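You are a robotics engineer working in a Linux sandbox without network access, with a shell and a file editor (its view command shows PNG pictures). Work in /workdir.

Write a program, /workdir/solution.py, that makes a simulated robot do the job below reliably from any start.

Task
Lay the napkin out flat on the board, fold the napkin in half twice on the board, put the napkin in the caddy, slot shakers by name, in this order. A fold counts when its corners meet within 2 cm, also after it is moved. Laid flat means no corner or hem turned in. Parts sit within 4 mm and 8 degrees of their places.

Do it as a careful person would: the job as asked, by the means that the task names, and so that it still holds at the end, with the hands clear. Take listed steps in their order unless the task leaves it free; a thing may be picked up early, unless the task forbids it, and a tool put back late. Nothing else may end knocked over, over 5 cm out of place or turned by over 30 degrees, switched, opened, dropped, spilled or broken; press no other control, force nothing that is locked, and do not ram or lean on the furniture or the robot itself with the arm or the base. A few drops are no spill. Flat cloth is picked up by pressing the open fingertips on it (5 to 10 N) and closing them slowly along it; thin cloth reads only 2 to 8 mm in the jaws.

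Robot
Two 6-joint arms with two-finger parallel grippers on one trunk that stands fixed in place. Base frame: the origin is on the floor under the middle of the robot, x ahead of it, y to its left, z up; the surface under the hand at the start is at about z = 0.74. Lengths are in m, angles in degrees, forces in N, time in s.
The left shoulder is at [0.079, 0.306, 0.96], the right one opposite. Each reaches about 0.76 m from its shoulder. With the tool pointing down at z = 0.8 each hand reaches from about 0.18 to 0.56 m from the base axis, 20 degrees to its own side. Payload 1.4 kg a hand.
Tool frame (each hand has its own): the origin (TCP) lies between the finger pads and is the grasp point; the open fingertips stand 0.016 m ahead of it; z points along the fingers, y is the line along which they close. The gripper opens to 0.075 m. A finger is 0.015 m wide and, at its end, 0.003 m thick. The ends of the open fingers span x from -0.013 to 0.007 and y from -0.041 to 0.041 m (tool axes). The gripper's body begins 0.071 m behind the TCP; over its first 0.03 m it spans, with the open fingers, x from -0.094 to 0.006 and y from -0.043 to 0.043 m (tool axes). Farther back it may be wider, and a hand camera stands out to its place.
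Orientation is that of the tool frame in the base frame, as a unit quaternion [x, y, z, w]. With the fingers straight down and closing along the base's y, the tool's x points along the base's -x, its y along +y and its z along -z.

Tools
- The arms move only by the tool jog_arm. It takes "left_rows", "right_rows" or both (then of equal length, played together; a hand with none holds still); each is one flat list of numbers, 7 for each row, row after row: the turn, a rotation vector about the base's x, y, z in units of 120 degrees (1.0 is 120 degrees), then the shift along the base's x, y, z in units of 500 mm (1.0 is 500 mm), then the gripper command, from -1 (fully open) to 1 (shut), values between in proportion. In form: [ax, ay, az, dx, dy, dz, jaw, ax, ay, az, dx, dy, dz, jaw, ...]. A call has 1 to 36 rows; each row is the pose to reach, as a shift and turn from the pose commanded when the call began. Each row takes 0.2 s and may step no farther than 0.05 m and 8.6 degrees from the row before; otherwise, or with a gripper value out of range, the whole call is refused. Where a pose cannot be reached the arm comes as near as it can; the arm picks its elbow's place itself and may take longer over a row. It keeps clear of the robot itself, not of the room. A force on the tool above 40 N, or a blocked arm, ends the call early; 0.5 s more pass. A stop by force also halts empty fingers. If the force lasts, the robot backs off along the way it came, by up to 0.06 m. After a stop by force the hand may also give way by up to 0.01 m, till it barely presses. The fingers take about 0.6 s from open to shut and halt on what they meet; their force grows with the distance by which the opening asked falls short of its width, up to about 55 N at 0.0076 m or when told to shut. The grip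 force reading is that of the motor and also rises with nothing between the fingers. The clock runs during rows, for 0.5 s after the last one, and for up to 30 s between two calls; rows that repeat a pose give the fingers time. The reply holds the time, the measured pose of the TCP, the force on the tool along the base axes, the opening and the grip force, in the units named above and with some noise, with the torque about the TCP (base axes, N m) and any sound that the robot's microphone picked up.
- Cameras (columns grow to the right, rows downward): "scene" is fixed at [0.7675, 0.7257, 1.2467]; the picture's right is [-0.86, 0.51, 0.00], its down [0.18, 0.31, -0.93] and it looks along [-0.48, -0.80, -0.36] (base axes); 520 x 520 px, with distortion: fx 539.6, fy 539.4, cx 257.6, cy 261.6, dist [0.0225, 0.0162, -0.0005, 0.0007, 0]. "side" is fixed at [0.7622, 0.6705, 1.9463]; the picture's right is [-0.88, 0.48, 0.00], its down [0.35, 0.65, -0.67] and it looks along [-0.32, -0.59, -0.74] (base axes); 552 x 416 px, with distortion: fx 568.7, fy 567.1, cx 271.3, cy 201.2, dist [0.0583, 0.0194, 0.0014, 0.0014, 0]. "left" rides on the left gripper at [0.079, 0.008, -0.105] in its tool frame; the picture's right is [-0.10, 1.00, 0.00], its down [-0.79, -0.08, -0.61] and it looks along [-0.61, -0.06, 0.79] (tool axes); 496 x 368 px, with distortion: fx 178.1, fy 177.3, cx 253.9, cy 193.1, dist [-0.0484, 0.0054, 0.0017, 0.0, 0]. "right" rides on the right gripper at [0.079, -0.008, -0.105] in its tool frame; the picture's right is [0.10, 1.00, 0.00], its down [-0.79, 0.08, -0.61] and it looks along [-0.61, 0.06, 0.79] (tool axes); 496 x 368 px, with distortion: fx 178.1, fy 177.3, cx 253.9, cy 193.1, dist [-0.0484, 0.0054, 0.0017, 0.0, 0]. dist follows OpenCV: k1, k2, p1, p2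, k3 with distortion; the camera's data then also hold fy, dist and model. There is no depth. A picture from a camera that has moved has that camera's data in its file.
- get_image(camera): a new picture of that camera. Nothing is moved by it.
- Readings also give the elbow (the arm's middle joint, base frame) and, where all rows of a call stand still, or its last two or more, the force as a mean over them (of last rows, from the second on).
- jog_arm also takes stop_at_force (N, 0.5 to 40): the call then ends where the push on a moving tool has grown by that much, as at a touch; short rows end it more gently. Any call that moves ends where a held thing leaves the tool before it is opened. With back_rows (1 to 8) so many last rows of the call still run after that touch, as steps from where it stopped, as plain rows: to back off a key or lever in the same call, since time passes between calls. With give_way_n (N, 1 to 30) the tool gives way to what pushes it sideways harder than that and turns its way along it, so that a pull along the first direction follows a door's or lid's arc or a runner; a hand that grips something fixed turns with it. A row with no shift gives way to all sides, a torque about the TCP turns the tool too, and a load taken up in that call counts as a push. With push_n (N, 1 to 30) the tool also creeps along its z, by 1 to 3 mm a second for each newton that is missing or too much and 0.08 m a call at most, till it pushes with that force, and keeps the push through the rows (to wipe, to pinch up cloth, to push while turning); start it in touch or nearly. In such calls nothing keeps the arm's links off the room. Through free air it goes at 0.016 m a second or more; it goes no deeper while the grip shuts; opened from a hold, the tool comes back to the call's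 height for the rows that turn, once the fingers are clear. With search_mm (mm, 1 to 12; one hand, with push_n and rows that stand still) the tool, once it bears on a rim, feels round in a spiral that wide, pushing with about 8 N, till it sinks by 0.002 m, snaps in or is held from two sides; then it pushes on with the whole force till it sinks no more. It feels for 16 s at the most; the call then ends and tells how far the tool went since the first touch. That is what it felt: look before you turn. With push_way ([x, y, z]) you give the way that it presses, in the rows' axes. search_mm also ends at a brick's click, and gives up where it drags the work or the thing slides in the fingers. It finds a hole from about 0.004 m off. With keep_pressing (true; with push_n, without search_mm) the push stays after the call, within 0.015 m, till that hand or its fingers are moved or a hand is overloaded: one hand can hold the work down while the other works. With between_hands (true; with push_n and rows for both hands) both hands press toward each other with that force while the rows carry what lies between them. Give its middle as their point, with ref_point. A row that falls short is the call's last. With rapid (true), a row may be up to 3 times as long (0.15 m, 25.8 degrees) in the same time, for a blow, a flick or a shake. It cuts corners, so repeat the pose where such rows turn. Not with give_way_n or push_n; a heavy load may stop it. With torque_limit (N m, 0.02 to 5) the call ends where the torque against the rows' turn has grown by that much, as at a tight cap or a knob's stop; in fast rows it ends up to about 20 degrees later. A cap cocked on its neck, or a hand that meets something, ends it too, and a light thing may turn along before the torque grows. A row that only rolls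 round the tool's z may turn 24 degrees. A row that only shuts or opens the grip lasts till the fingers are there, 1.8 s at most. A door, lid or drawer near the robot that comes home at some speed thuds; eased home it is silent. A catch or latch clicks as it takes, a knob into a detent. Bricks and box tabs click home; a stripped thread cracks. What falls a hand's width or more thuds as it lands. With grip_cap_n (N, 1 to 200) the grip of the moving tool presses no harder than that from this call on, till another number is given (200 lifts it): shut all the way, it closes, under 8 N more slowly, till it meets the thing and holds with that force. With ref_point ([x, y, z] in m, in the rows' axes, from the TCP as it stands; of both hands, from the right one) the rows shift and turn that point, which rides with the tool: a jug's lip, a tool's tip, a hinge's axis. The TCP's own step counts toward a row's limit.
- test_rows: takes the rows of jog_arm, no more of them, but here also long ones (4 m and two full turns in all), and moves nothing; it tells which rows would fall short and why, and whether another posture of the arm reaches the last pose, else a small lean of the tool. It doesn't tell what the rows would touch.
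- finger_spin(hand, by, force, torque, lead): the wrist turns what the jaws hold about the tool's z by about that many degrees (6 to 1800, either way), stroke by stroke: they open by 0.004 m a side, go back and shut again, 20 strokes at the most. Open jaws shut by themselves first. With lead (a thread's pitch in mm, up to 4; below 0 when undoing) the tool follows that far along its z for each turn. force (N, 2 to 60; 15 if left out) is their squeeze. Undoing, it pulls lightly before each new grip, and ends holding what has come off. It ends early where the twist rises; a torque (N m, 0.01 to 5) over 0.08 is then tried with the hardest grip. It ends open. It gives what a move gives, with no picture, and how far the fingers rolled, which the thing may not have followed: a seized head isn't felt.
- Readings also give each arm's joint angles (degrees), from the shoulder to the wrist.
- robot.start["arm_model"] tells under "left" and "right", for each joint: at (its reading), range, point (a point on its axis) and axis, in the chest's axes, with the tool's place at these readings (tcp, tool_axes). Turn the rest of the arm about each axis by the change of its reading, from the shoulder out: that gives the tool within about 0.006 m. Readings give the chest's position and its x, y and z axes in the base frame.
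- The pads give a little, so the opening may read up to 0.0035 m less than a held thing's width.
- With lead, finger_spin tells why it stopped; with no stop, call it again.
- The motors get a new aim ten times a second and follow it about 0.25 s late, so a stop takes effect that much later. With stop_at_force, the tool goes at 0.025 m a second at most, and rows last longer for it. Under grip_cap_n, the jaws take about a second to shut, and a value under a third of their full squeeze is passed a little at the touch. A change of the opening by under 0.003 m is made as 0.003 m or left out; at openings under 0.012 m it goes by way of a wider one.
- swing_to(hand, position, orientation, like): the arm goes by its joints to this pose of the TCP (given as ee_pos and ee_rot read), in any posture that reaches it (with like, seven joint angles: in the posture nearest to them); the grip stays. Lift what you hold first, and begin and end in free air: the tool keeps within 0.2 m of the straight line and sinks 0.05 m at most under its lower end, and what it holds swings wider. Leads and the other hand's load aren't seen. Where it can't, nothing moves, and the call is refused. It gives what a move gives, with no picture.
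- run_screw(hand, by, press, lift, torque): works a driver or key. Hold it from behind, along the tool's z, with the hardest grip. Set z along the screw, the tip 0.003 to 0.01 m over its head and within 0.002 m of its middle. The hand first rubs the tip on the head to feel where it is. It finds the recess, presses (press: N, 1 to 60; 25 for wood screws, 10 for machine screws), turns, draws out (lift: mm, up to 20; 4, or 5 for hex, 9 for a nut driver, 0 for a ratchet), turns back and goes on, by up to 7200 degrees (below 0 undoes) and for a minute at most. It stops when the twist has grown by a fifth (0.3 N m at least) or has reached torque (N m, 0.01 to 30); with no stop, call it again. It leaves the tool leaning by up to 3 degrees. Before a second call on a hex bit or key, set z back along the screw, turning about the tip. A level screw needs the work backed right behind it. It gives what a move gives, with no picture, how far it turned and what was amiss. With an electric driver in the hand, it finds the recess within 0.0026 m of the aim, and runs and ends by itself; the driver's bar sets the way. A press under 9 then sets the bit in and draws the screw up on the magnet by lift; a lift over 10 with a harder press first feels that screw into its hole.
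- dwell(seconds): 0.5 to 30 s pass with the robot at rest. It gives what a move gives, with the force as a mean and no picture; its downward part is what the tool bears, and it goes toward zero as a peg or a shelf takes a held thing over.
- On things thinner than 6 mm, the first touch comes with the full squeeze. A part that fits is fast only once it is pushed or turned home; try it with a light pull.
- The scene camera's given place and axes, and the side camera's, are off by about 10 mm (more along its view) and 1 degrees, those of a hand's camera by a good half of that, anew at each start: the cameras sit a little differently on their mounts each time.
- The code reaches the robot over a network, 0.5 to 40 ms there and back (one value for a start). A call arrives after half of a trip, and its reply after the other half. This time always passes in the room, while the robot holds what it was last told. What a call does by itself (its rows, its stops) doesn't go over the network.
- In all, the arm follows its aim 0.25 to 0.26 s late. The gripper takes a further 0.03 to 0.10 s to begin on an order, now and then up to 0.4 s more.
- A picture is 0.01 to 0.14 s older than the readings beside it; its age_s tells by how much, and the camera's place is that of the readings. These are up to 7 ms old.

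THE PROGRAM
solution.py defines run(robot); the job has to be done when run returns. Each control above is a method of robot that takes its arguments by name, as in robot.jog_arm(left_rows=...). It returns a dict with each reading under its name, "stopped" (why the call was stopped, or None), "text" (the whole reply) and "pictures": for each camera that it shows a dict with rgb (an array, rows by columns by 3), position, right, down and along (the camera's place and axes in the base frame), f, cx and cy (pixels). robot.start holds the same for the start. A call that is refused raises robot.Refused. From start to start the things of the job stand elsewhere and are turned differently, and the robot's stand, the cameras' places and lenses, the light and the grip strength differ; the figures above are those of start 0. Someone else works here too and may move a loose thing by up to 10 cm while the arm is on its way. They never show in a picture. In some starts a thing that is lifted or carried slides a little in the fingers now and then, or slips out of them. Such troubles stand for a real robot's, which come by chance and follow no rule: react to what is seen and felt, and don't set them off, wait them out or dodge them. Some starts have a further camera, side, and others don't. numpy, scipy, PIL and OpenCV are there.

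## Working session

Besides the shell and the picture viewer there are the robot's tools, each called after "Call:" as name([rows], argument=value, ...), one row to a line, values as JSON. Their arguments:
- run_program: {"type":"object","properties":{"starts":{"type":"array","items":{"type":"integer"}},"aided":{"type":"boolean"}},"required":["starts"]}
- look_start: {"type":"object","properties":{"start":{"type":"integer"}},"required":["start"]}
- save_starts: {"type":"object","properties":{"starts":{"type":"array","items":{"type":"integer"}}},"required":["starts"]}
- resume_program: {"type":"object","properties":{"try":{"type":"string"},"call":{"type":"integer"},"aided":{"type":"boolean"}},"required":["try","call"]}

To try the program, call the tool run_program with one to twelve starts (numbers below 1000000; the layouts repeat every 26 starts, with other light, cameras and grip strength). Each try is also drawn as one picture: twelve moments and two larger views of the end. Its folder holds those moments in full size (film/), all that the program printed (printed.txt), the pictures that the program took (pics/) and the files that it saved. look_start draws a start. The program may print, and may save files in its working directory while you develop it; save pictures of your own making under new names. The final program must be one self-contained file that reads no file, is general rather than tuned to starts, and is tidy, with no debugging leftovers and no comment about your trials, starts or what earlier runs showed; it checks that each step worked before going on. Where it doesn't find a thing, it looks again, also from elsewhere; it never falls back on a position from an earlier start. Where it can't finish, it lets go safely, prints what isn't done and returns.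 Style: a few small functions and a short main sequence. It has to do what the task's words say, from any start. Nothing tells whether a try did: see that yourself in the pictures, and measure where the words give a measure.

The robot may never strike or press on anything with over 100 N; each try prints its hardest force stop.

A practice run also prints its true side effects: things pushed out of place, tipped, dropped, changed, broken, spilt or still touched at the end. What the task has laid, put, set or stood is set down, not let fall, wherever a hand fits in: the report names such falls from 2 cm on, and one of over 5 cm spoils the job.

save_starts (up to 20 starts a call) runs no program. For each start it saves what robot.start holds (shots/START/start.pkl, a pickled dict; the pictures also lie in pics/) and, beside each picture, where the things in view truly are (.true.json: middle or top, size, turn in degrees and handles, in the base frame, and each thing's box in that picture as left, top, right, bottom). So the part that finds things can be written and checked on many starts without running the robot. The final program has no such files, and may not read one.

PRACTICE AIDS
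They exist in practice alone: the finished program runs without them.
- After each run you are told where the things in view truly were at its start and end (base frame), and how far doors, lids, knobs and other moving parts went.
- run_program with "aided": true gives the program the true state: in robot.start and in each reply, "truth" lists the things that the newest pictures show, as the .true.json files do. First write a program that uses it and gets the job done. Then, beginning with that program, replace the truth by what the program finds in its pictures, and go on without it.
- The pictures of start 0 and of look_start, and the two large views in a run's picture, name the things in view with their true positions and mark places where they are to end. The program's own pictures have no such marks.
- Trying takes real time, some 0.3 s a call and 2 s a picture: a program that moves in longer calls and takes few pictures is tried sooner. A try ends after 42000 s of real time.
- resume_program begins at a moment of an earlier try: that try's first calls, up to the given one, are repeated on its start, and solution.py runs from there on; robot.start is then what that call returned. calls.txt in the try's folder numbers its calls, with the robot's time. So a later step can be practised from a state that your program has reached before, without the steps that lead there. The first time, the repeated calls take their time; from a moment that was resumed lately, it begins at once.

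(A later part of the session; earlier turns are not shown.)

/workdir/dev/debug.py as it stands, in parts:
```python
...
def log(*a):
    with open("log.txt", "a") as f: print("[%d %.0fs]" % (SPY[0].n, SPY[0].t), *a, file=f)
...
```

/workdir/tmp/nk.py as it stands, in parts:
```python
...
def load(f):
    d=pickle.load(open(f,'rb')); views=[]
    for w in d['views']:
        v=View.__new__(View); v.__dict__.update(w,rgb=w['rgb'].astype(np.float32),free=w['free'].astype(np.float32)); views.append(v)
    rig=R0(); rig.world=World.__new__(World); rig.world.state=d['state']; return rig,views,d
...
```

View /workdir/tmp/m.png

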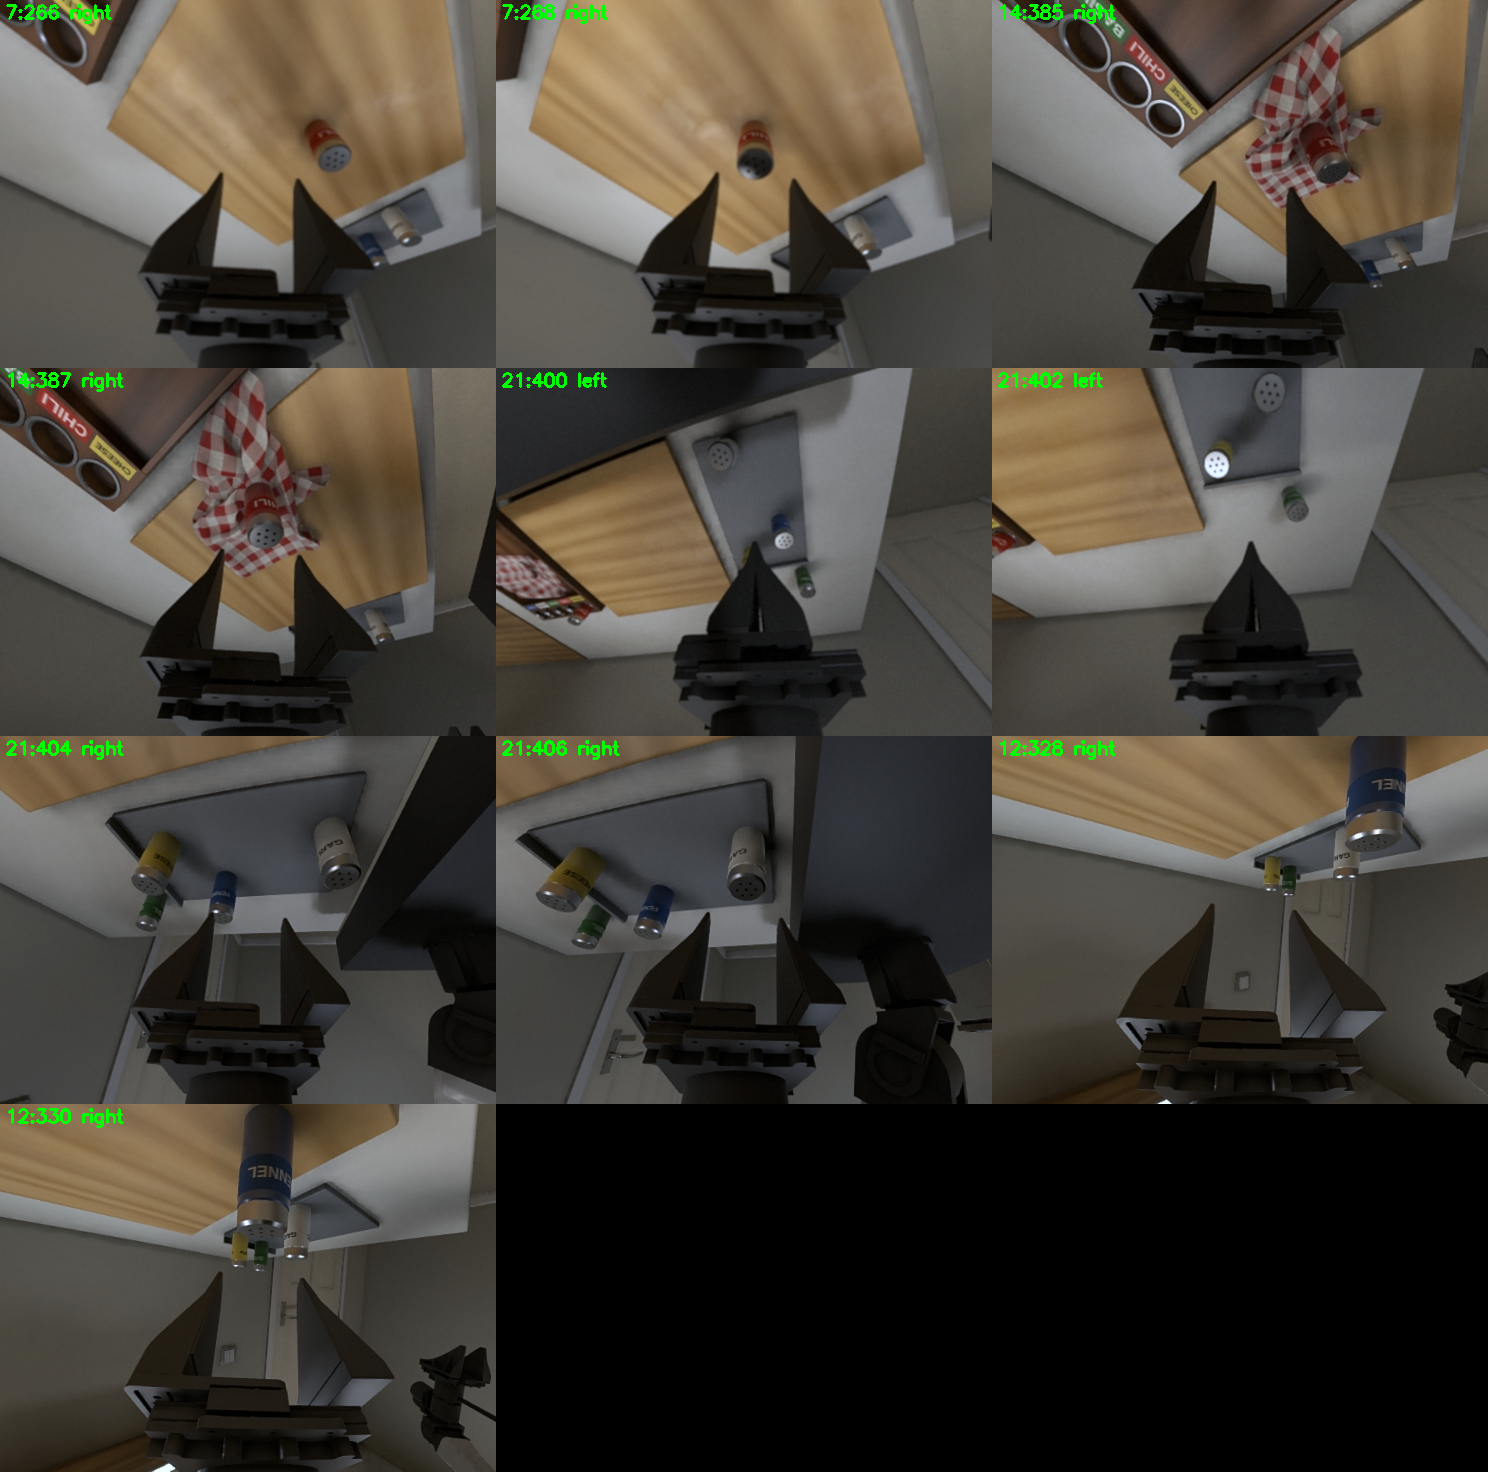

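```bash
cd /workdir; cat tmp/tab2.py; python3 tmp/tab2.py 111 'strip|turned|placed2|square|fixed|slid|caddy' | cut -c1-200 | head -120
```

```text
import sys,glob,re,numpy as np,ast
run=sys.argv[1]; rx=sys.argv[2]
for d in sorted(glob.glob('/workdir/runs/%s_*'%run),key=lambda d:int(d.split('start')[-1])):
    L=open(d+'/log.txt').read().split('\n'); s=d.split('start')[-1]
    V=[l.split(' V ')[1] for l in L if ' V ' in l]
    print(s,re.sub(r"[' ]","",V[0]) if V else '','gaps',' '.join('/'.join(re.findall(r'\], (0\.\d+)\)',l)) for l in L if '] pick' in l),'closed',[float(l.split()[-1]) for l in L if '] closed' in l]); out=[]
    for l in L:
        m=re.search(r'[=#](%s) (\[\[.*?\]\])'%rx,l)
        if m:
            t=m.group(1); C=np.array(ast.literal_eval(m.group(2))); f=lambda v:'(%s)'%','.join(map(str,v))
            if np.linalg.norm(C[0]-C[1])>170 and np.linalg.norm(C[3]-C[2])>170: out.append('%s R%s L%s'%(t,f(C[3]-C[0]),f(C[2]-C[1])))
            else: o=C[1]*[1,1,0]; out.append('%s 2%s 0%s 3%s z%d S%d'%(t,f(C[2]-o),f(C[0]-o),f(C[3]-o),C[1][2],max(np.linalg.norm(a-b) for a in C for b in C)))
    print('    '+' | '.join(out))
2113 {hem:0.042,g:[(D,0.008),(P,0.0)],carry:hem} gaps 0.002/0.002 0.0122/0.0119 0.0027/0.0027 closed []
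    strip R(-23,33,7) L(16,3,0) | turned R(11,41,6) L(16,-4,2) | turned R(21,41,7) L(12,-7,2) | placed2 2(55,232,12) 0(101,121,4) 3(79,217,18) z1 S238 | square 2(75,258,12) 0(108,139,3) 3(70,218,1) z1
2139 {g:[(V,0.008),(U,0.008)],carry:closed} gaps 0.0016/0.0019 0.0074 0.003 0.0029 0.0029 closed []
    strip R(1,4,1) L(-21,-18,0) | turned R(1,17,0) L(-28,-1,0) | turned R(13,11,0) L(-26,10,0) | placed2 2(9,-2,1) 0(7,9,28) 3(16,-6,16) z3 S29 | square 2(9,-2,1) 0(-10,-10,19) 3(8,-19,9) z3 S27 | fix
2165 {g:[(P,0.0),(D,0.008)],carry:pleat} gaps 0.0016/0.0016 0.0026 0.0022 0.0042 closed []
    strip R(2,14,1) L(5,2,2) | turned R(9,25,2) L(4,-4,2) | turned R(24,12,1) L(1,-5,2) | placed2 2(18,-2,1) 0(7,7,21) 3(13,-2,19) z1 S24 | square 2(18,-3,1) 0(12,21,17) 3(17,14,17) z1 S29 | fixed 2(-
2222 {hem:0.042,g:[(V,0.008),(U,0.008)],carry:pleat} gaps 0.0015/0.0023 0.003/0.0027 0.003 closed []
    strip R(-24,31,0) L(6,17,8) | turned R(29,30,0) L(17,0,8) | turned R(27,31,0) L(17,-1,8) | placed2 2(-5,9,4) 0(37,-1,21) 3(26,21,33) z7 S46 | square 2(-5,9,4) 0(13,0,5) 3(14,25,2) z7 S29 | fixed 2
2248 {g:[(P,0.0)],carry:diag} gaps 0.0015/0.0021 0.003 0.0021 0.003 closed []
    strip R(-3,13,0) L(2,7,1) | turned R(15,10,0) L(8,0,1) | turned R(15,8,0) L(7,0,1) | placed2 2(8,13,1) 0(27,10,28) 3(24,2,15) z1 S39 | square 2(10,21,1) 0(13,-2,23) 3(8,-7,11) z1 S31 | fixed 2(13,
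2249 {hem:0.042,g:[(U,0.008),(V,0.008)],carry:closed} gaps 0.0/0.0021 0.0018/0.0021 0.0018/0.0021 closed []
    strip R(-11,30,0) L(24,-4,0) | turned R(25,19,0) L(11,-23,1) | placed2 2(55,85,1) 0(105,-2,16) 3(33,22,1) z8 S105 | square 2(61,81,1) 0(105,-8,17) 3(34,24,1) z5 S105
2274 {hem:0.032,g:[(P,0.0)],carry:closed} gaps 0.0017/0.002 0.0024/0.0061 0.0031 closed []
    strip R(-3,15,0) L(2,4,0) | turned R(15,4,0) L(4,-1,0) | turned R(15,4,0) L(3,-2,0) | placed2 2(21,28,5) 0(34,3,13) 3(34,6,31) z2 S45 | square 2(23,30,4) 0(22,7,4) 3(15,12,11) z2 S37 | fixed 2(8,1
2275 {g:[(D,0.008),(P,0.0)],carry:hem} gaps 0.0/0.0016 0.0016/0.0021 0.0025 0.0022 closed []
    strip R(43,103,0) L(26,18,0) | turned R(108,5,1) L(30,-8,0) | placed2 2(-67,-150,1) 0(8,-9,7) 3(44,-41,3) z1 S164 | square 2(-132,-113,1) 0(-14,1,-17) 3(37,-47,4) z-21 S181
2301 {hem:0.032,g:[(D,0.008),(P,0.0)],carry:diag} gaps 0.0019/0.0017 0.0021/0.0029 0.0023 closed []
    strip R(-9,8,12) L(13,1,8) | turned R(6,12,11) L(2,-13,1) | placed2 2(43,60,5) 0(49,-7,4) 3(46,2,29) z10 S73 | square 2(47,56,3) 0(47,-10,3) 3(17,-9,2) z2 S73 | fixed 2(32,32,1) 0(42,-22,2) 3(8,-1
2888 {hem:0.042,g:[(P,0.0),(D,0.008)],carry:hem} gaps 0.0018/0.0022 0.0066/0.0024 closed []
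    strip R(-2,-8,1) L(-7,-22,0) | turned R(-8,-3,1) L(-20,-6,0) | turned R(-7,3,1) L(-14,3,0) | placed2 2(50,117,8) 0(94,-11,12) 3(86,112,11) z1 S141 | square 2(50,116,8) 0(97,-11,13) 3(70,110,2) z1 
2914 {g:[(P,0.0),(D,0.008)],carry:closed} gaps 0.0015/0.0022 0.0028 0.0028 0.0031 closed []
    strip R(-3,17,9) L(6,8,1) | turned R(13,17,8) L(10,-2,1) | turned R(17,19,11) L(9,-4,0) | placed2 2(5,-3,1) 0(8,-2,18) 3(10,-1,14) z1 S18 | square 2(5,-4,2) 0(1,-7,22) 3(17,2,22) z3 S25 | fixed 2(
2940 {g:[(U,0.008),(V,0.008)],carry:pleat} gaps 0.0016/0.0022 0.0032 0.0029 0.0042 closed []
    strip R(-2,15,1) L(-3,-14,5) | turned R(6,13,1) L(-12,-8,5) | turned R(10,12,0) L(-10,-6,4) | placed2 2(18,16,1) 0(13,12,28) 3(16,-3,11) z1 S32 | square 2(19,35,1) 0(-13,-23,10) 3(-1,-16,3) z1 S66
```

```bash
cd /workdir; cat > tmp/f1.py <<'E'
import glob,re,ast,numpy as np,sys
for run in sys.argv[1:]:
  rows=[]
  for d in sorted(glob.glob('/workdir/runs/%s_*'%run),key=lambda d:int(d.split('start')[-1])):
    try: L=open(d+'/log.txt').read()
    except: continue
    m=re.search(r'#placed (\[\[.*?\]\]) tips (\[\[.*?\]\])',L); k=re.search(r'=strip (\[\[.*?\]\])',L)
    if not(m and k): continue
    P=np.array(ast.literal_eval(m.group(1))); T=np.array(ast.literal_eval(m.group(2))); S=np.array(ast.literal_eval(k.group(1)))
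    f=lambda v:'(%4d,%4d)'%tuple(v[:2])
    lo=[1,0] if P[1][2]<P[2][2] or P[0][2]<P[3][2] else None
    # near-left/right identification
    if np.linalg.norm(P[2]-P[1])>np.linalg.norm(P[2]-P[0]): continue
    s=d.split('start')[-1]
    print(run,s.rjust(5),str(int(s)%26).rjust(2),'tip-low L',f(T[0]-P[1]),'R',f(T[1]-P[0]),'| corner-tip L',f(P[2]-T[0]),'R',f(P[3]-T[1]),'| final L',f(S[2]-S[1]),'z%2d'%S[2][2],'R',f(S[3]-S[0]),'z%2d'%S[3][2],'| lowmove',f(S[1]-P[1]),f(S[0]-P[0]),'loww',int(np.linalg.norm(P[1]-P[0])),'sep',int(np.linalg.norm(T[0]-T[1])))
E
python3 tmp/f1.py 108 109 110 111
```

```text
108  2040 12 tip-low L (  23, -14) R (   7,   9) | corner-tip L (   1,  -4) R ( -11,  -8) | final L (  -5,  15) z 1 R ( -30,  25) z 1 | lowmove (  -1,   6) (  -1,   4) loww 317 sep 294
108  2066 12 tip-low L (  23, -14) R (   7,   9) | corner-tip L (   1,  -5) R (  -1,  -1) | final L ( -11, -18) z 1 R (   6,   2) z 2 | lowmove (  -1,  -1) (  -1,  -2) loww 317 sep 295
108  2067 13 tip-low L (  24, -12) R (   6,  11) | corner-tip L (  -1,  -5) R (  -3,  -3) | final L (  -7, -10) z 1 R (   4,   2) z 2 | lowmove (   0,  -1) (   0,  -1) loww 316 sep 293
108  2092 12 tip-low L (  28, -15) R (   8,  10) | corner-tip L (   5,   0) R (  -4,  -2) | final L (   0,   1) z 1 R (   0,  16) z 1 | lowmove (  -7,  12) (  -1,  13) loww 321 sep 296
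108  2119 13 tip-low L (  29,   9) R (  10,  10) | corner-tip L (  11, -22) R (  -4,  -2) | final L (  26,  -1) z-20 R (   5,  23) z 2 | lowmove (  -7,  57) (   6,  59) loww 318 sep 320
108  2446  2 tip-low L (  22, -12) R (   8,   9) | corner-tip L (   3,  -4) R (   4,   9) | final L (  -6, -11) z 1 R (   7,   2) z13 | lowmove (   3,  -3) (  -3,  -4) loww 314 sep 293
108  2472  2 tip-low L (  19, -11) R (  11,  10) | corner-tip L (   1,  -4) R (  -5,   0) | final L ( -14, -23) z11 R (  11,  -1) z12 | lowmove (   1,  -4) (  -2,  -3) loww 316 sep 296
108  2498  2 tip-low L (  20, -12) R (   8,   8) | corner-tip L (   7,   1) R (  -9,  -3) | final L (   3,  -2) z 6 R (  -1,   9) z 2 | lowmove (  -1,   0) (   0,   0) loww 312 sep 294
108  2524  2 tip-low L (  24,  -8) R (  18,   6) | corner-tip L (   4,  -2) R (  -3, -10) | final L (   2,  -6) z 9 R (   9,  -5) z 1 | lowmove (   2,  -1) ( -10,   4) loww 304 sep 290
108  2550  2 tip-low L (  29,  -6) R (   5,  12) | corner-tip L (   3,  -4) R ( -10,  -5) | final L (  12,  -4) z 2 R ( -11,  11) z 2 | lowmove (   1,   1) (  -1,   0) loww 317 sep 296
108  2576  2 tip-low L (   2,  -6) R (  -2,  10) | corner-tip L (   2,  -2) R (  -8,  -5) | final L ( -13,  -6) z17 R ( -10,   7) z 5 | lowmove (   0,   0) (  -1,  -1) loww 309 sep 292
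109  1983  7 tip-low L (  32, -11) R (  10,  17) | corner-tip L (   1,  -3) R (  -7,  -4) | final L (  10,   0) z11 R (   4,  13) z 2 | lowmove (  -1,   0) (   0,   0) loww 317 sep 289
109  2009  7 tip-low L (  25,  -8) R (  11,  16) | corner-tip L (   1,  -1) R (  -4,  -4) | final L (   4,   0) z 9 R (   7,   9) z 0 | lowmove (   0,   0) (   0,   0) loww 315 sep 290
109  2118 12 tip-low L (  24, -12) R (  10,  11) | corner-tip L (   2,  -3) R (  -4,  -2) | final L (  -9, -16) z 1 R (   7,   1) z 2 | lowmove (  -1,  -1) (  -2,  -1) loww 316 sep 294
109  2144 12 tip-low L (  26, -22) R (  15,   6) | corner-tip L (  -1,  -4) R (  -7,  -4) | final L (  -1,  -9) z 7 R (   8,   3) z 2 | lowmove (  -1,  12) (   0,  14) loww 321 sep 294
109  2145 13 tip-low L (  25, -10) R (   7,  10) | corner-tip L (   5, -14) R (  -4,  -3) | final L (   2, -11) z 3 R (   3,   1) z 4 | lowmove ( -10,  36) (  -8,  40) loww 318 sep 300
109  2171 13 tip-low L (  33, -14) R (   9,   6) | corner-tip L (   5, -12) R (  -4,  -1) | final L (  35, -17) z-10 R (   2,  22) z 1 | lowmove (   7,  48) (  -3,  54) loww 317 sep 300
109  2602  2 tip-low L (  26,  -7) R (   5,  13) | corner-tip L (   4,  -6) R (  -5,  -2) | final L (   2, -18) z 3 R (   3,  -3) z 7 | lowmove (   0,  -2) (  -1,  -3) loww 320 sep 296
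109  2628  2 tip-low L (  22, -11) R (   7,  13) | corner-tip L (   2,  -3) R (  -2,   2) | final L (   1, -14) z 2 R (   6,   4) z 7 | lowmove (   3,  -1) (  -1,  -2) loww 320 sep 296
109  2654  2 tip-low L (  25,  -5) R (  14,  16) | corner-tip L (   3,  -2) R (  -4,  -1) | final L (   5,  -2) z14 R (   9,  11) z11 | lowmove (   0,   0) (   0,  -1) loww 316 sep 295
109  2680  2 tip-low L (  23,  -5) R (  12,  15) | corner-tip L (  -1,  -8) R (  -7,  -2) | final L (  -1, -11) z 5 R (   6,   6) z 2 | lowmove (  -3,  -6) (  -3,  -3) loww 318 sep 298
109  2706  2 tip-low L (  26,  -6) R (  15,  14) | corner-tip L (   2,  -4) R (  -9,  -4) | final L (   4, -10) z 2 R (   6,   5) z 2 | lowmove (  -1,  -6) (  -2,  -2) loww 314 sep 295
109  2732  2 tip-low L (  24,  -4) R (  14,  15) | corner-tip L (   3,  -5) R (  -6,  -1) | final L (   6,  -5) z 7 R (   6,   9) z 6 | lowmove (   3,  -1) (  -1,  -1) loww 316 sep 297
110  2035  7 tip-low L (  24,  -5) R (   6,  16) | corner-tip L (   4,  -4) R (   1,   4) | final L (  -6,  -4) z10 R (   2,  12) z19 | lowmove (   1,   0) (   0,   0) loww 316 sep 295
110  2061  7 tip-low L (  28,   2) R (   6,  23) | corner-tip L (   5,   2) R (   0,   2) | final L (   4,   4) z 2 R (   9,  19) z14 | lowmove (   2,   0) (   0,  -1) loww 315 sep 291
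110  2087  7 tip-low L (  24,  -2) R (   1,  23) | corner-tip L (   2,  -3) R (   0,   1) | final L (  -9,  -4) z 2 R (   1,  19) z 3 | lowmove (   0,  -2) (  -2,   0) loww 316 sep 289
110  2170 12 tip-low L (  28,  -6) R (  11,  16) | corner-tip L (   4,  -1) R (  -4,  -2) | final L (   9,  15) z 2 R (   3,  21) z 2 | lowmove (   0,   2) (   1,   0) loww 315 sep 293
110  2196 12 tip-low L (  22,  -8) R (   8,  15) | corner-tip L (   1,  -3) R (  -1,   0) | final L (   6,   4) z 1 R (   5,  15) z 2 | lowmove (  -3,   2) (   1,   0) loww 317 sep 294
110  2197 13 tip-low L (  28,  -5) R (  14,  14) | corner-tip L (   2,  -4) R (  -4,  -3) | final L (   3, -16) z 8 R (  11,   8) z 2 | lowmove (   1,  -4) (  -3,  -3) loww 318 sep 299
110  2223 13 tip-low L (  23,  -9) R (   6,  15) | corner-tip L (   3,  -5) R (  -3,  -2) | final L ( -11, -17) z 1 R (   1,   6) z 4 | lowmove (  -1,  -2) (   1,  -1) loww 316 sep 294
110  2758  2 tip-low L (  22,  -4) R (  10,  15) | corner-tip L (   3,  -5) R (  -5,   0) | final L (   0, -11) z 5 R (   9,   3) z12 | lowmove (   2,  -3) (  -3,  -2) loww 317 sep 298
110  2784  2 tip-low L (  18,  -7) R (   8,  17) | corner-tip L (   2,  -6) R (  -8,  -2) | final L (   3,   3) z 7 R (  -3,  13) z 4 | lowmove (   0,   0) (   0,   1) loww 319 sep 295
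110  2810  2 tip-low L (  22,  -4) R (   6,  16) | corner-tip L (   1,  -6) R (  -6,  -5) | final L (  -4, -17) z 1 R (   2,   1) z 5 | lowmove (   2,  -5) (  -2,  -2) loww 318 sep 297
110  2836  2 tip-low L (  24,   0) R (   3,  24) | corner-tip L (   3,  -5) R (  -7,  -4) | final L (   2,   7) z 2 R ( -22,  18) z 2 | lowmove (  -8,   3) (   2,   0) loww 314 sep 288
110  2862  2 tip-low L (  24,  -5) R (  14,  15) | corner-tip L (   5,  -3) R (  -6,   0) | final L (  10,   7) z 9 R (   6,  18) z 2 | lowmove (   0,   0) (   1,   1) loww 318 sep 298
111  2113  7 tip-low L (  24, -12) R (   5,  10) | corner-tip L (  -2,  -7) R (  -6,  -3) | final L (  16,   3) z 1 R ( -23,  33) z 8 | lowmove (  -8,  19) (   3,  14) loww 314 sep 292
111  2139  7 tip-low L (  26,  -1) R (   3,  18) | corner-tip L (   6,   3) R (  -6,  -4) | final L ( -21, -18) z 1 R (   1,   4) z 1 | lowmove (  -2, -11) (  -4, -13) loww 317 sep 296
111  2165  7 tip-low L (  24,  -4) R (   5,  13) | corner-tip L (  -1,  -3) R (  -7,  -4) | final L (   5,   2) z 3 R (   2,  14) z 2 | lowmove (   1,   0) (   0,   0) loww 312 sep 295
111  2222 12 tip-low L (  24, -13) R (   6,   8) | corner-tip L (   0,  -4) R ( -10,  -6) | final L (   6,  17) z 9 R ( -24,  31) z 1 | lowmove (   2,  22) (  -2,  19) loww 315 sep 294
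111  2248 12 tip-low L (  24,  -6) R (   7,  12) | corner-tip L (   1,  -3) R (  -4,  -2) | final L (   2,   7) z 2 R (  -3,  13) z 1 | lowmove (   0,   5) (   0,   2) loww 315 sep 297
111  2249 13 tip-low L (  29,  -4) R (   5,  14) | corner-tip L (   0,  -5) R (  -7,  -4) | final L (  24,  -4) z-20 R ( -11,  30) z 1 | lowmove (  15,  47) ( -10,  60) loww 320 sep 305
111  2274 12 tip-low L (  21, -17) R (   7,   9) | corner-tip L (   0,  -3) R (  -6,  -5) | final L (   2,   4) z 1 R (  -3,  15) z 1 | lowmove (  -3,  14) (  -3,  15) loww 321 sep 295
111  2275 13 tip-low L (  30,   1) R (   4,  14) | corner-tip L (   4,  -3) R (  -5,   1) | final L (  26,  18) z-21 R (  43, 103) z 1 | lowmove (  16,  63) ( -12,  73) loww 320 sep 311
111  2301 13 tip-low L (  26,  -1) R (   5,   9) | corner-tip L (   4, -10) R ( -11,  -8) | final L (  13,   1) z-5 R (  -9,   8) z13 | lowmove ( -15,  61) ( -11,  61) loww 317 sep 309
111  2888  2 tip-low L (  25,  -9) R (   8,  11) | corner-tip L (   3,  -7) R ( -10,  -4) | final L (  -7, -22) z 1 R (  -2,  -8) z 2 | lowmove (   1,  -2) (   0,  -2) loww 317 sep 296
111  2914  2 tip-low L (  20,  -5) R (   9,  12) | corner-tip L (   1,  -4) R (  -4,   1) | final L (   6,   8) z 2 R (  -3,  17) z10 | lowmove (   0,   1) (   1,   1) loww 316 sep 299
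111  2940  2 tip-low L (  22,  -4) R (   9,  16) | corner-tip L (   0,  -8) R ( -10,  -9) | final L (  -3, -14) z 6 R (  -2,  15) z 2 | lowmove (  -2,  -5) ( -10,  -2) loww 321 sep 301
```

```bash
cd /workdir; grep -n -A4 '#placed ' runs/111_start2301/log.txt | cut -c1-220; grep -B6 '#placed ' runs/111_start2301/log.txt | cut -c1-200; cat > tmp/cl.py <<'E'
import pickle,sys,numpy as np
np.set_printoptions(suppress=True,precision=3,linewidth=200)
r,s,lo,hi=sys.argv[1:5]
C=pickle.load(open('/workdir/runs/%s_start%s/calls.pkl'%(r,s),'rb'))
for i,(n,kw,x) in enumerate(C,1):
    if int(lo)<=i<=int(hi):
        T={t['name']:t for t in x.get('truth') or []}
        print(i,n,{k:(len(v)//7 if 'rows' in k else v) for k,v in kw.items()},x.get('t'),'L',x.get('left_ee_pos'),x.get('left_contact_force'),x.get('left_finger_gap'),'R',x.get('right_ee_pos'),x.get('right_finger_gap'),x.get('stopped') or '', T.get('napkin',{}).get('own_corners',[0,0])[1] if n=='get_image' else '', T.get('board',{}).get('top','') if n=='get_image' else '', [ (k[:3],t['tilt']) for k,t in T.items() if 'shaker' in k and t['tilt']>3])
E
n=$(grep '#placed ' runs/111_start2301/log.txt | head -1 | sed 's/\[\([0-9]*\) .*/\1/'); python3 tmp/cl.py 111 2301 $((n-16)) $((n+10)); ls runs/111_start2301/film runs/111_start2301/s*.png | head -60
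```

```text
19:[97 128s] #placed [[-83, -156, 1], [-69, 161, 1], [-39, 150, 1], [-89, -155, 12]] tips [[-43, 160, 15], [-78, -147, 8]] [0.0019, 0.0017]
20-[104 138s] @strip z[  1 -13  -5  13] open 0.51 err [143   6   3 147] A0.47 [141 304 152 291] b[ 6 39 10  2]
21-[104 138s] checkpoint
22-[105 138s] =strip [[-94, -95, 1], [-84, 222, -13], [-71, 223, -5], [-103, -87, 13]] pairs [[9, -8, -12], [-13, -1, -8]] spread 318 open 0.51 top 13
23-[105 138s] swivel right -91 far 0.39 tilt 0
[85 111s] rock [[17, -23, -7, -4, 0, -1, -7], [-29, -25, 13, 11, -23, -17, 13], [8, 9, 8, 10, 10, 10, 10], [10, 10, 9, 11, 11, 11, 10]]
[85 111s] pick True [('l', 't0', [-3, 2], 0.0019), ('r', 't0', [-1, 0], 0.0017)]
[89 120s] @fold_b z[  1   1  93 117] open 0.47 err [65 13  1 69] A0.53 [154 330 146 316] b[-17   1   4  32]
[89 120s] checkpoint
[92 123s] @fold_b z[ 1  1 45 72] open 0.47 err [ 76  17   2 119] A0.46 [111 334 143 344] b[-14   1   4   5]
[92 123s] checkpoint
[97 128s] #placed [[-83, -156, 1], [-69, 161, 1], [-39, 150, 1], [-89, -155, 12]] tips [[-43, 160, 15], [-78, -147, 8]] [0.0019, 0.0017]
81 jog_arm {'left_rows': 2, 'right_rows': 2, 'push_n': 9, 'push_way': [0, 0, -1]} 105.0 L [0.3087, -0.105, 0.7791] [-2.1, 2.8, 10.1] 0.0391 R [0.2984, -0.3891, 0.7781] 0.045    []
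82 jog_arm {'left_rows': 2, 'right_rows': 2, 'push_n': 9, 'push_way': [0, 0, -1]} 106.0 L [0.3098, -0.1062, 0.7791] [-2.3, 3.7, 11.2] 0.039 R [0.2984, -0.3891, 0.778] 0.045    []
83 jog_arm {'left_rows': 13, 'right_rows': 13, 'push_n': 7, 'push_way': [0, 0, -1]} 109.1 L [0.3183, -0.1173, 0.7794] [-3.2, 3.6, 8.5] 0.0019 R [0.2943, -0.3872, 0.7786] 0.0017    []
84 jog_arm {'left_rows': 2, 'right_rows': 2} 110.0 L [0.3184, -0.1167, 0.7807] [-0.3, 1.3, 2.5] 0.0019 R [0.2933, -0.3872, 0.7864] 0.0017    []
85 jog_arm {'left_rows': 2, 'right_rows': 2} 111.0 L [0.3179, -0.1125, 0.7822] [-0.6, 0.3, -1.6] 0.0019 R [0.295, -0.3883, 0.7986] 0.0017    []
86 jog_arm {'left_rows': 36, 'right_rows': 36} 119.3 L [0.4927, -0.1249, 0.9004] [-8.5, 6.4, -3.1] 0.0017 R [0.473, -0.4103, 0.9054] 0.0017    []
87 jog_arm {'left_rows': 2, 'right_rows': 2} 120.2 L [0.4687, -0.1241, 0.8866] [6.1, -5.3, 0.7] 0.0017 R [0.4451, -0.4085, 0.8891] 0.0017    []
88 get_image {'camera': 'left'} None L None None None R None None  [0.373, -0.101, 0.763]  []
89 get_image {'camera': 'right'} None L None None None R None None  [0.373, -0.101, 0.763]  []
90 jog_arm {'left_rows': 8, 'right_rows': 8} 122.9 L [0.4351, -0.1176, 0.8387] [-7.7, 4.7, -0.3] 0.0017 R [0.3944, -0.4108, 0.8443] 0.0017    []
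91 get_image {'camera': 'left'} None L None None None R None None  [0.373, -0.101, 0.763]  []
92 get_image {'camera': 'right'} None L None None None R None None  [0.373, -0.101, 0.763]  []
93 jog_arm {'left_rows': 7, 'right_rows': 7} 125.3 L [0.4089, -0.1132, 0.782] [-4.0, -0.3, 1.2] 0.0019 R [0.3638, -0.4105, 0.79] 0.0017    []
94 jog_arm {'left_rows': 1, 'right_rows': 1} 126.1 L [0.4088, -0.112, 0.7812] [4.0, -10.2, 1.1] 0.0019 R [0.3617, -0.4116, 0.7841] 0.0017    []
95 jog_arm {'left_rows': 1, 'right_rows': 1} 126.8 L [0.4074, -0.1103, 0.7804] [0.0, -8.8, 1.7] 0.0019 R [0.3612, -0.4117, 0.7831] 0.0017    []
96 jog_arm {'left_rows': 1, 'right_rows': 1} 127.6 L [0.4076, -0.1093, 0.7805] [-0.2, -8.7, 2.0] 0.0019 R [0.3624, -0.413, 0.7834] 0.0017    []
97 get_image {'camera': 'scene'} None L None None None R None None  [0.37, -0.1, 0.763]  []
98 jog_arm {'left_rows': 6, 'right_rows': 6} 129.9 L [0.4006, -0.0549, 0.7799] [5.3, -5.7, 5.8] 0.0369 R [0.3622, -0.4485, 0.7915] 0.0446    []
99 jog_arm {'left_rows': 6, 'right_rows': 6} 131.6 L [0.3883, -0.0302, 0.8549] [-0.1, -0.3, -1.7] 0.0399 R [0.3638, -0.4488, 0.892] 0.0446    []
100 jog_arm {'left_rows': 1} 132.3 L [0.3912, -0.0307, 0.8877] [2.2, -2.7, 0.1] 0.0399 R [0.3634, -0.4503, 0.893] 0.0446    []
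101 jog_arm {'left_rows': 15, 'right_rows': 15} 135.9 L [0.2697, 0.5071, 0.9776] [-1.1, -1.7, -0.7] 0.0399 R [0.3581, -0.2629, 0.9546] 0.0    []
102 get_image {'camera': 'right'} None L None None None R None None  [0.354, -0.039, 0.749]  []
103 jog_arm {'left_rows': 5, 'right_rows': 5} 137.6 L [0.274, 0.5081, 0.9698] [2.3, 2.6, 1.1] 0.0399 R [0.4986, -0.2584, 0.9619] 0.0    []
104 get_image {'camera': 'right'} None L None None None R None None  [0.354, -0.039, 0.749]  []
105 get_image {'camera': 'scene'} None L None None None R None None  [0.354, -0.039, 0.749]  []
106 jog_arm {'left_rows': 11, 'right_rows': 11} 140.8 L [0.2709, 0.5052, 0.9743] [1.3, 1.9, 0.2] 0.0399 R [0.4286, -0.1987, 0.7952] 0.0545    []
107 jog_arm {'right_rows': 1} 141.5 L [0.271, 0.5051, 0.9743] [0.4, 1.1, 0.4] 0.0399 R [0.4195, -0.198, 0.7894] 0.0545    []
runs/111_start2301/s017_start.png
runs/111_start2301/s028_draw_corner.png
runs/111_start2301/s041_draw_corner.png
runs/111_start2301/s054_draw_corner.png
runs/111_start2301/s067_draw_corner.png
runs/111_start2301/s089_fold_by_cor.png
runs/111_start2301/s092_fold_by_cor.png
runs/111_start2301/s097_pplaced.png
runs/111_start2301/s104_strip.png
runs/111_start2301/s120_turned.png
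runs/111_start2301/s133_pheldE.png
runs/111_start2301/s135_ptop2.png
runs/111_start2301/s147_fold2.png
runs/111_start2301/s150_fold2.png
runs/111_start2301/s155_pplaced2.png
runs/111_start2301/s162_square.png
runs/111_start2301/s176_phD.png
runs/111_start2301/s179_pgD.png
runs/111_start2301/s194_phP.png
runs/111_start2301/s197_pgP.png
runs/111_start2301/s200_near2.png
runs/111_start2301/s205_fixed.png
runs/111_start2301/s218_slid.png
runs/111_start2301/s235_pheldC.png
runs/111_start2301/s237_pcarried.png
runs/111_start2301/s241_caddy.png
runs/111_start2301/s252_corner0.png
runs/111_start2301/s263_corner1.png

runs/111_start2301/film:
00_0s.png
01_40s.png
02_61s.png
03_99s.png
04_136s.png
05_161s.png
06_189s.png
07_225s.png
08_267s.png
09_316s.png
10_328s.png
11_339s.png
```

```bash
cd /workdir; cat > tmp/f2.py <<'E'
import glob,re,ast,numpy as np,sys,pickle
tag,res=sys.argv[1:3]
for run in sys.argv[3:]:
  for d in sorted(glob.glob('/workdir/runs/%s_*'%run),key=lambda d:int(d.split('start')[-1])):
    try: L=open(d+'/log.txt').read(); C=pickle.load(open(d+'/calls.pkl','rb'))
    except: continue
    m=re.search(r'\[(\d+) \d+s\] #%s (\[\[.*?\]\]) tips (\[\[.*?\]\])'%tag,L); k=re.search(r'=%s (\[\[.*?\]\])'%res,L)
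    if not(m and k): continue
    n=int(m.group(1)); P=np.array(ast.literal_eval(m.group(2))); T=np.array(ast.literal_eval(m.group(3))); S=np.array(ast.literal_eval(k.group(1)))
    J=[(i,c) for i,c in enumerate(C,1) if c[0]=='jog_arm']
    a=[c for i,c in J if i<n][-1]; b=[c for i,c in J if i>n][0]; c2=[c for i,c in J if i>n][1]
    f=lambda v:'(%4d,%4d)'%tuple(v[:2]); o=''
    for h in('left','right'):
        if h+'_rows' not in b[1]: continue
        cmd=np.array(b[1][h+'_rows'][-4:-1])*500; mv=(np.array(b[2][h+'_ee_pos'])-a[2][h+'_ee_pos'])*1000; mv2=(np.array(c2[2][h+'_ee_pos'])-b[2][h+'_ee_pos'])*1000
        o+=' %s cmd%s moved%s dz%3d rise%s'%(h[0],f(cmd),f(mv),mv[2],f(mv2))
    s=d.split('start')[-1]
    if tag=='placed': r='L%s z%2d R%s z%2d'%(f(S[2]-S[1]),S[2][2],f(S[3]-S[0]),S[3][2])
    else: r='2%s 0%s z%2d 3%s z%2d'%(f(S[2]-S[1]),f(S[0]-S[1]),S[0][2],f(S[3]-S[1]),S[3][2])
    print(run,s.rjust(5),o,'|',r,'sep',int(np.linalg.norm(T[0]-T[1])))
E
python3 tmp/f2.py placed strip 110 111; python3 tmp/f2.py placed2 square 110 111
```

```text
110  2035  l cmd( -13,  13) moved( -17,  27) dz -6 rise(   0,   2) r cmd(   0,   0) moved(  -4, -10) dz  2 rise(   0,  -2) | L(  -6,  -4) z10 R(   2,  12) z19 sep 295
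110  2061  l cmd( -13,  13) moved( -23,  29) dz -7 rise(   1,   2) r cmd(   0,   0) moved(   0, -14) dz  1 rise(  -1,  -1) | L(   4,   4) z 2 R(   9,  19) z14 sep 291
110  2087  l cmd( -14,  13) moved( -21,  31) dz -7 rise(   0,   1) r cmd(   0,   0) moved(  -1, -14) dz  0 rise(  -2,  -1) | L(  -9,  -4) z 2 R(   1,  19) z 3 sep 289
110  2170  l cmd( -13,  13) moved( -16,  42) dz -4 rise(   0,   3) r cmd(   0,   0) moved(   0, -17) dz  3 rise(   0,   0) | L(   9,  15) z 2 R(   3,  21) z 2 sep 293
110  2196  l cmd( -13,  14) moved( -18,  31) dz -6 rise(   0,   3) r cmd(   0,   0) moved(  -1, -11) dz  1 rise(   0,   0) | L(   6,   4) z 1 R(   5,  15) z 2 sep 294
110  2197  l cmd( -14,  13) moved( -14,  36) dz -7 rise(  -1,   4) r cmd(   0,   0) moved(   0, -14) dz  2 rise(   0,   0) | L(   3, -16) z 8 R(  11,   8) z 2 sep 299
110  2223  l cmd( -14,  13) moved( -15,  29) dz -6 rise(   0,   1) r cmd(   0,   0) moved(   0,  -7) dz  2 rise(  -1,   0) | L( -11, -17) z 1 R(   1,   6) z 4 sep 294
110  2758  l cmd( -14,  13) moved( -18,  28) dz -4 rise(   0,   0) r cmd(   0,   0) moved(  -6, -22) dz -1 rise(  -1,  -2) | L(   0, -11) z 5 R(   9,   3) z12 sep 298
110  2784  l cmd( -14,  13) moved( -16,  28) dz -4 rise(   0,   0) r cmd(   0,   0) moved(  -6, -21) dz -1 rise(  -1,  -3) | L(   3,   3) z 7 R(  -3,  13) z 4 sep 295
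110  2810  l cmd( -14,  13) moved( -18,  30) dz -7 rise(   0,   0) r cmd(   0,   0) moved(  -3, -21) dz  0 rise(   0,  -2) | L(  -4, -17) z 1 R(   2,   1) z 5 sep 297
110  2836  l cmd( -14,  13) moved( -18,  17) dz -7 rise(   0,   0) r cmd(   0,   0) moved(  -1,  -4) dz  1 rise(  -1,  -2) | L(   2,   7) z 2 R( -22,  18) z 2 sep 288
110  2862  l cmd( -14,  13) moved( -15,  33) dz -4 rise(   1,   0) r cmd(   0,   0) moved(  -7, -27) dz  2 rise(  -1,  -2) | L(  10,   7) z 9 R(   6,  18) z 2 sep 298
111  2113  l cmd( -13,  13) moved( -13,  49) dz -7 rise(  -2,   1) r cmd(   0,   0) moved( -18, -39) dz  2 rise(  -1,  -2) | L(  16,   3) z 1 R( -23,  33) z 8 sep 292
111  2139  l cmd( -13,  13) moved( -23,  37) dz -8 rise(   0,   3) r cmd(   0,   0) moved(  -4, -22) dz  2 rise(  -2,  -2) | L( -21, -18) z 1 R(   1,   4) z 1 sep 296
111  2165  l cmd( -13,  13) moved( -18,  36) dz -6 rise(   1,   1) r cmd(   0,   0) moved(  -8, -23) dz  2 rise(  -1,  -1) | L(   5,   2) z 3 R(   2,  14) z 2 sep 295
111  2222  l cmd( -13,  13) moved( -17,  48) dz -5 rise(   0,   6) r cmd(   0,   0) moved(  -2, -23) dz  4 rise(   0,  -2) | L(   6,  17) z 9 R( -24,  31) z 1 sep 294
111  2248  l cmd( -13,  13) moved( -16,  37) dz -4 rise(  -2,   9) r cmd(   0,   0) moved(   0, -17) dz  2 rise(  -1,   0) | L(   2,   7) z 2 R(  -3,  13) z 1 sep 297
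111  2249  l cmd( -13,  13) moved(  -2,  89) dz-20 rise(  -4,  13) r cmd(   0,   0) moved( -12, -51) dz 11 rise(   0,   0) | L(  24,  -4) z-20 R( -11,  30) z 1 sep 305
111  2274  l cmd( -13,  13) moved( -15,  46) dz -2 rise(  -1,   6) r cmd(   0,   0) moved(   0, -23) dz  3 rise(   0,   0) | L(   2,   4) z 1 R(  -3,  15) z 1 sep 295
111  2275  l cmd( -13,  13) moved(  -2,  94) dz-15 rise(  -4,   9) r cmd(   0,   0) moved( -13, -51) dz 11 rise(   0,   0) | L(  26,  18) z-21 R(  43, 103) z 1 sep 311
111  2301  l cmd( -13,  13) moved(  -7,  54) dz  0 rise( -12,  24) r cmd(   0,   0) moved(   0, -35) dz  8 rise(   1,   0) | L(  13,   1) z-5 R(  -9,   8) z13 sep 309
111  2888  l cmd( -13,  13) moved( -22,  47) dz -9 rise(  -3,   2) r cmd(   0,   0) moved(  -4, -44) dz  1 rise(  -2,  -2) | L(  -7, -22) z 1 R(  -2,  -8) z 2 sep 296
111  2914  l cmd( -13,  13) moved( -16,  35) dz -4 rise(   0,   1) r cmd(   0,   0) moved(  -7, -28) dz  0 rise(  -2,  -2) | L(   6,   8) z 2 R(  -3,  17) z10 sep 299
111  2940  l cmd( -14,  13) moved( -18,  44) dz -8 rise(   0,   0) r cmd(   0,   0) moved( -10, -40) dz -2 rise(  -2,  -1) | L(  -3, -14) z 6 R(  -2,  15) z 2 sep 301
110  2061  l cmd( -18,  -7) moved( -22,  29) dz-10 rise( -15,  15) r cmd( -18,  -7) moved( -17, -43) dz -7 rise( -13,  -9) | 2( -11, -46) 0( -22, -62) z 1 3( 128,-181) z19 sep 114
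110  2170  l cmd( -18,  -4) moved( -17,  15) dz -6 rise(  -6,   7) r cmd( -18,  -4) moved( -12, -19) dz -2 rise(   0,   0) | 2( -10,   4) 0( -13, -29) z 1 3( -12, -40) z13 sep 126
110  2197  l cmd(   0,   0) moved(  -6,  28) dz -1 rise(  -4,  17) r cmd( -14, -16) moved(  -4, -53) dz -3 rise(  -1,   0) | 2(  38,  27) 0(   5,   4) z10 3(   9, -15) z11 sep 121
110  2862  l cmd(   0,   0) moved(  -9,  18) dz  6 rise(   1,   8) r cmd(  -4, -21) moved(  -3, -49) dz -6 rise(   0,  -1) | 2(   2, -98) 0( -10, -36) z 1 3( 135, -68) z 7 sep 122
111  2113  l cmd( -24, -12) moved( -24,  -6) dz -2 rise(   0,   1) r cmd( -24, -12) moved( -27, -16) dz -6 rise(  -2,   0) | 2(  75, 258) 0( 108, 139) z 3 3(  70, 218) z 1 sep 133
111  2139  l cmd(   0,   0) moved( -16,  45) dz  0 rise(  -2,  20) r cmd( -10, -19) moved( -22, -93) dz -8 rise(  -4,  -5) | 2(   9,  -2) 0( -10, -10) z19 3(   8, -19) z 9 sep 125
111  2165  l cmd(   0,   0) moved( -11,  31) dz -1 rise(  -2,  15) r cmd( -12, -17) moved( -21, -78) dz -9 rise(  -1,  -3) | 2(  18,  -3) 0(  12,  21) z17 3(  17,  14) z17 sep 123
111  2222  l cmd( -26,  -3) moved( -26,   3) dz -1 rise(   0,   0) r cmd( -26,  -3) moved( -27,  -8) dz -1 rise(  -2,   0) | 2(  -5,   9) 0(  13,   0) z 5 3(  14,  25) z 2 sep 101
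111  2248  l cmd(   0,   0) moved(  -2,  19) dz  6 rise(   0,  19) r cmd( -12, -17) moved( -20, -57) dz -8 rise(  -1,  -1) | 2(  10,  21) 0(  13,  -2) z23 3(   8,  -7) z11 sep 128
111  2249  l cmd( -26,  -2) moved( -17,  -1) dz  0 rise(  -3,  10) r cmd( -26,  -2) moved( -16,  -3) dz -3 rise(   0,   0) | 2(  61,  81) 0( 105,  -8) z17 3(  34,  24) z 1 sep 120
111  2274  l cmd( -21,  -2) moved( -22,  -2) dz  1 rise(   2,   0) r cmd( -21,  -2) moved( -24,  -3) dz -5 rise(   0,   0) | 2(  23,  30) 0(  22,   7) z 4 3(  15,  12) z11 sep 105
111  2275  l cmd(   0,   0) moved(  32,  68) dz-11 rise(  -1,   8) r cmd( -12, -18) moved( -69, -74) dz -7 rise(  -1,  -2) | 2(-132,-113) 0( -14,   1) z-17 3(  37, -47) z 4 sep 125
111  2301  l cmd( -21,  -3) moved( -18,   3) dz -1 rise(  -6,  10) r cmd( -21,  -3) moved( -14, -11) dz -3 rise(   0,   0) | 2(  47,  56) 0(  47, -10) z 3 3(  17,  -9) z 2 sep 122
111  2888  l cmd( -22, -15) moved( -19, -12) dz  0 rise(   1,   0) r cmd( -22, -15) moved( -25, -16) dz -2 rise(  -1,  -1) | 2(  50, 116) 0(  97, -11) z13 3(  70, 110) z 2 sep 121
111  2914  l cmd(   0,   0) moved(  -4,  38) dz  1 rise(   0,   9) r cmd(  -7, -20) moved( -24, -72) dz-12 rise(   0,  -2) | 2(   5,  -4) 0(   1,  -7) z22 3(  17,   2) z22 sep 124
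111  2940  l cmd(   0,   0) moved(  -7,  35) dz  0 rise(  -2,   7) r cmd(  -7, -20) moved( -14, -65) dz-13 rise(  -2, -10) | 2(  19,  35) 0( -13, -23) z10 3(  -1, -16) z 3 sep 124
```

```bash
cd /workdir; for r in 080 084 088 090 094 098 100 102 104; do python3 tmp/f2.py placed strip $r | head -4; done; grep -l '#placed ' runs/*/log.txt | cut -d/ -f2 | cut -d_ -f1 | uniq -c | tr '\n' ' '
```

```text
094     2  l cmd( -13,  13) moved( -15,  13) dz -2 rise(   0,   1) r cmd( -13, -13) moved( -15, -13) dz  0 rise(   1,  -1) | L( -14,  -5) z 2 R(   2,  11) z 2 sep 281
094     5  l cmd( -14,  12) moved( -10,  17) dz -1 rise(   0,  -1) r cmd( -21,  -1) moved( -23, -11) dz -4 rise(   0,  -2) | L( -16, -12) z 2 R(  19,  -4) z 7 sep 288
094     7  l cmd( -13,  13) moved( -17,  15) dz -3 rise(   1,   1) r cmd( -13, -13) moved( -15, -14) dz -2 rise(   0,   0) | L(   0,  -5) z 2 R(  13,  11) z 2 sep 279
094     9  l cmd( -14,  13) moved( -15,  12) dz -3 rise(  -2,   0) r cmd( -13, -14) moved( -13, -12) dz -2 rise(  -2,  -4) | L(   5,  -2) z 2 R(   8,  14) z 6 sep 278
102  1276  l cmd( -13,  13) moved( -14,  13) dz -3 rise(   1,   0) r cmd(   0,   0) moved(   0,   0) dz  0 rise(   0,   0) | L(  -3, -10) z 1 R( -17,   3) z20 sep 274
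102  1302  l cmd( -13,  13) moved( -15,  14) dz  0 rise(   0,   0) r cmd(   0,   0) moved(  -1,  -3) dz  0 rise(  -1,  -1) | L(  -2,  -9) z 1 R(   6,   5) z 2 sep 285
102  1328  l cmd( -14,  13) moved( -14,  14) dz -2 rise(   1,   1) r cmd(   0,   0) moved(  -3,  -3) dz  0 rise(   0,  -1) | L(  -6, -15) z 1 R(  11,   2) z 8 sep 285
102  1354  l cmd( -14,  13) moved( -13,  14) dz -2 rise(   0,   1) r cmd(   0,   0) moved(   0,   0) dz  0 rise(  -3,  -2) | L(   1, -11) z12 R(   7,   4) z 2 sep 285
      1 085       1 086       1 089       1 090       1 091       4 092       9 094      10 095      11 096      12 097      10 102       9 105      11 106      12 107      11 108      12 109      12 110      12 111 
```

```bash
cd /workdir; ls exp | tr '\n' ' '; grep -n -i -E 'def (wipe|smooth|iron|spread_|flatten|pin|tap|pull|rub|sweep|comb)' exp/*.py | head -20; grep -l keep_pressing exp/*.py; python3 tmp/tab2.py 102 'strip' | cut -c1-150 | head -24
```

```text
base.py cloth.py common.py e1.py e10.py e11.py e12.py e13.py e14.py e15.py e16.py e17.py e18.py e19.py e2.py e20.py e21.py e3.py e4.py e5.py e6.py e7.py e8.py e9.py f1.py f2.py f3.py f4.py f5.py f6.py f7.py g1.py g2.py g3.py g4.py g5.py h1.py p1.py p10.py p11.py p12.py p13.py p14.py p15.py p16.py p17.py p18.py p2.py p3.py p4.py p5.py p6.py p7.py p8.py p9.py q1.py q2.py wrap.py exp/cloth.py:12:def pinch3(rig, grasps, bite=0.035, force=7, tilt0=0, z=BOARD_Z, step=0.0044):
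exp/common.py:32:def pinch(rig, targets, opening=0.04, force=7):
exp/common.py:71:def pinch2(rig, grasps, bite=0.03, force=7, tilt0=0):
exp/p1.py:39:def flatten(rig):
exp/p15.py:92:def tap(rig, start, end, gap=0.0):
exp/p17.py:117:def sweep(rig, n, opened):
exp/p17.py:121:def iron(rig, n, opened, way, inset):
1276 {f:0.5} gaps 0.0016/0.0019 closed [0.0, 0.0084]
    strip R(-17,3,19) L(-3,-10,0)
1302 {f:0.42} gaps 0.0016/0.0022 closed [0.0, 0.0038]
    strip R(6,5,1) L(-2,-9,0)
1328 {f:0.375} gaps 0.0016/0.0024 closed [0.0]
    strip R(11,2,7) L(-6,-15,0)
1354 {f:0.5,force:10,step:0.003} gaps 0.0016/0.0022 closed [0.0]
    strip R(7,4,1) L(1,-11,11)
1380 {f:0.42,force:10,step:0.003} gaps 0.0015/0.0023 closed [0.0]
    strip R(-5,3,8) L(-6,-15,0)
1406 {f:0.45,twice:0.03} gaps 0.0018/0.002 closed [0.0, 0.0028]
    strip R(11,47,1) L(110,-1,0)
1432 {f:0.45,force:5} gaps 0.0019/0.0022 closed [0.0, 0.0078]
    strip R(23,98,19) L(2,-4,1)
1458 {f:0.45,twice:0.02,speed:0.06} gaps 0.0016/0.002 closed [0.0, 0.0025]
    strip R(4,8,1) L(-5,-7,0)
1484 {flip:1,f:0.5,d:0.026} gaps  closed []
    
1510 {flip:1,f:0.4,d:0.026} gaps 0.0018/0.0021 0.0012 closed []
    strip R(10,-1,1) L(-7,-13,0)
1536 {flip:1,f:0.5,d:0.03,k:0.8} gaps  closed []
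    
1562 {flip:1,f:0.375,d:0.023,k:0.8} gaps 0.0018/0.0021 0.0 closed []
    strip R(-9,1,7) L(3,-14,1)
```

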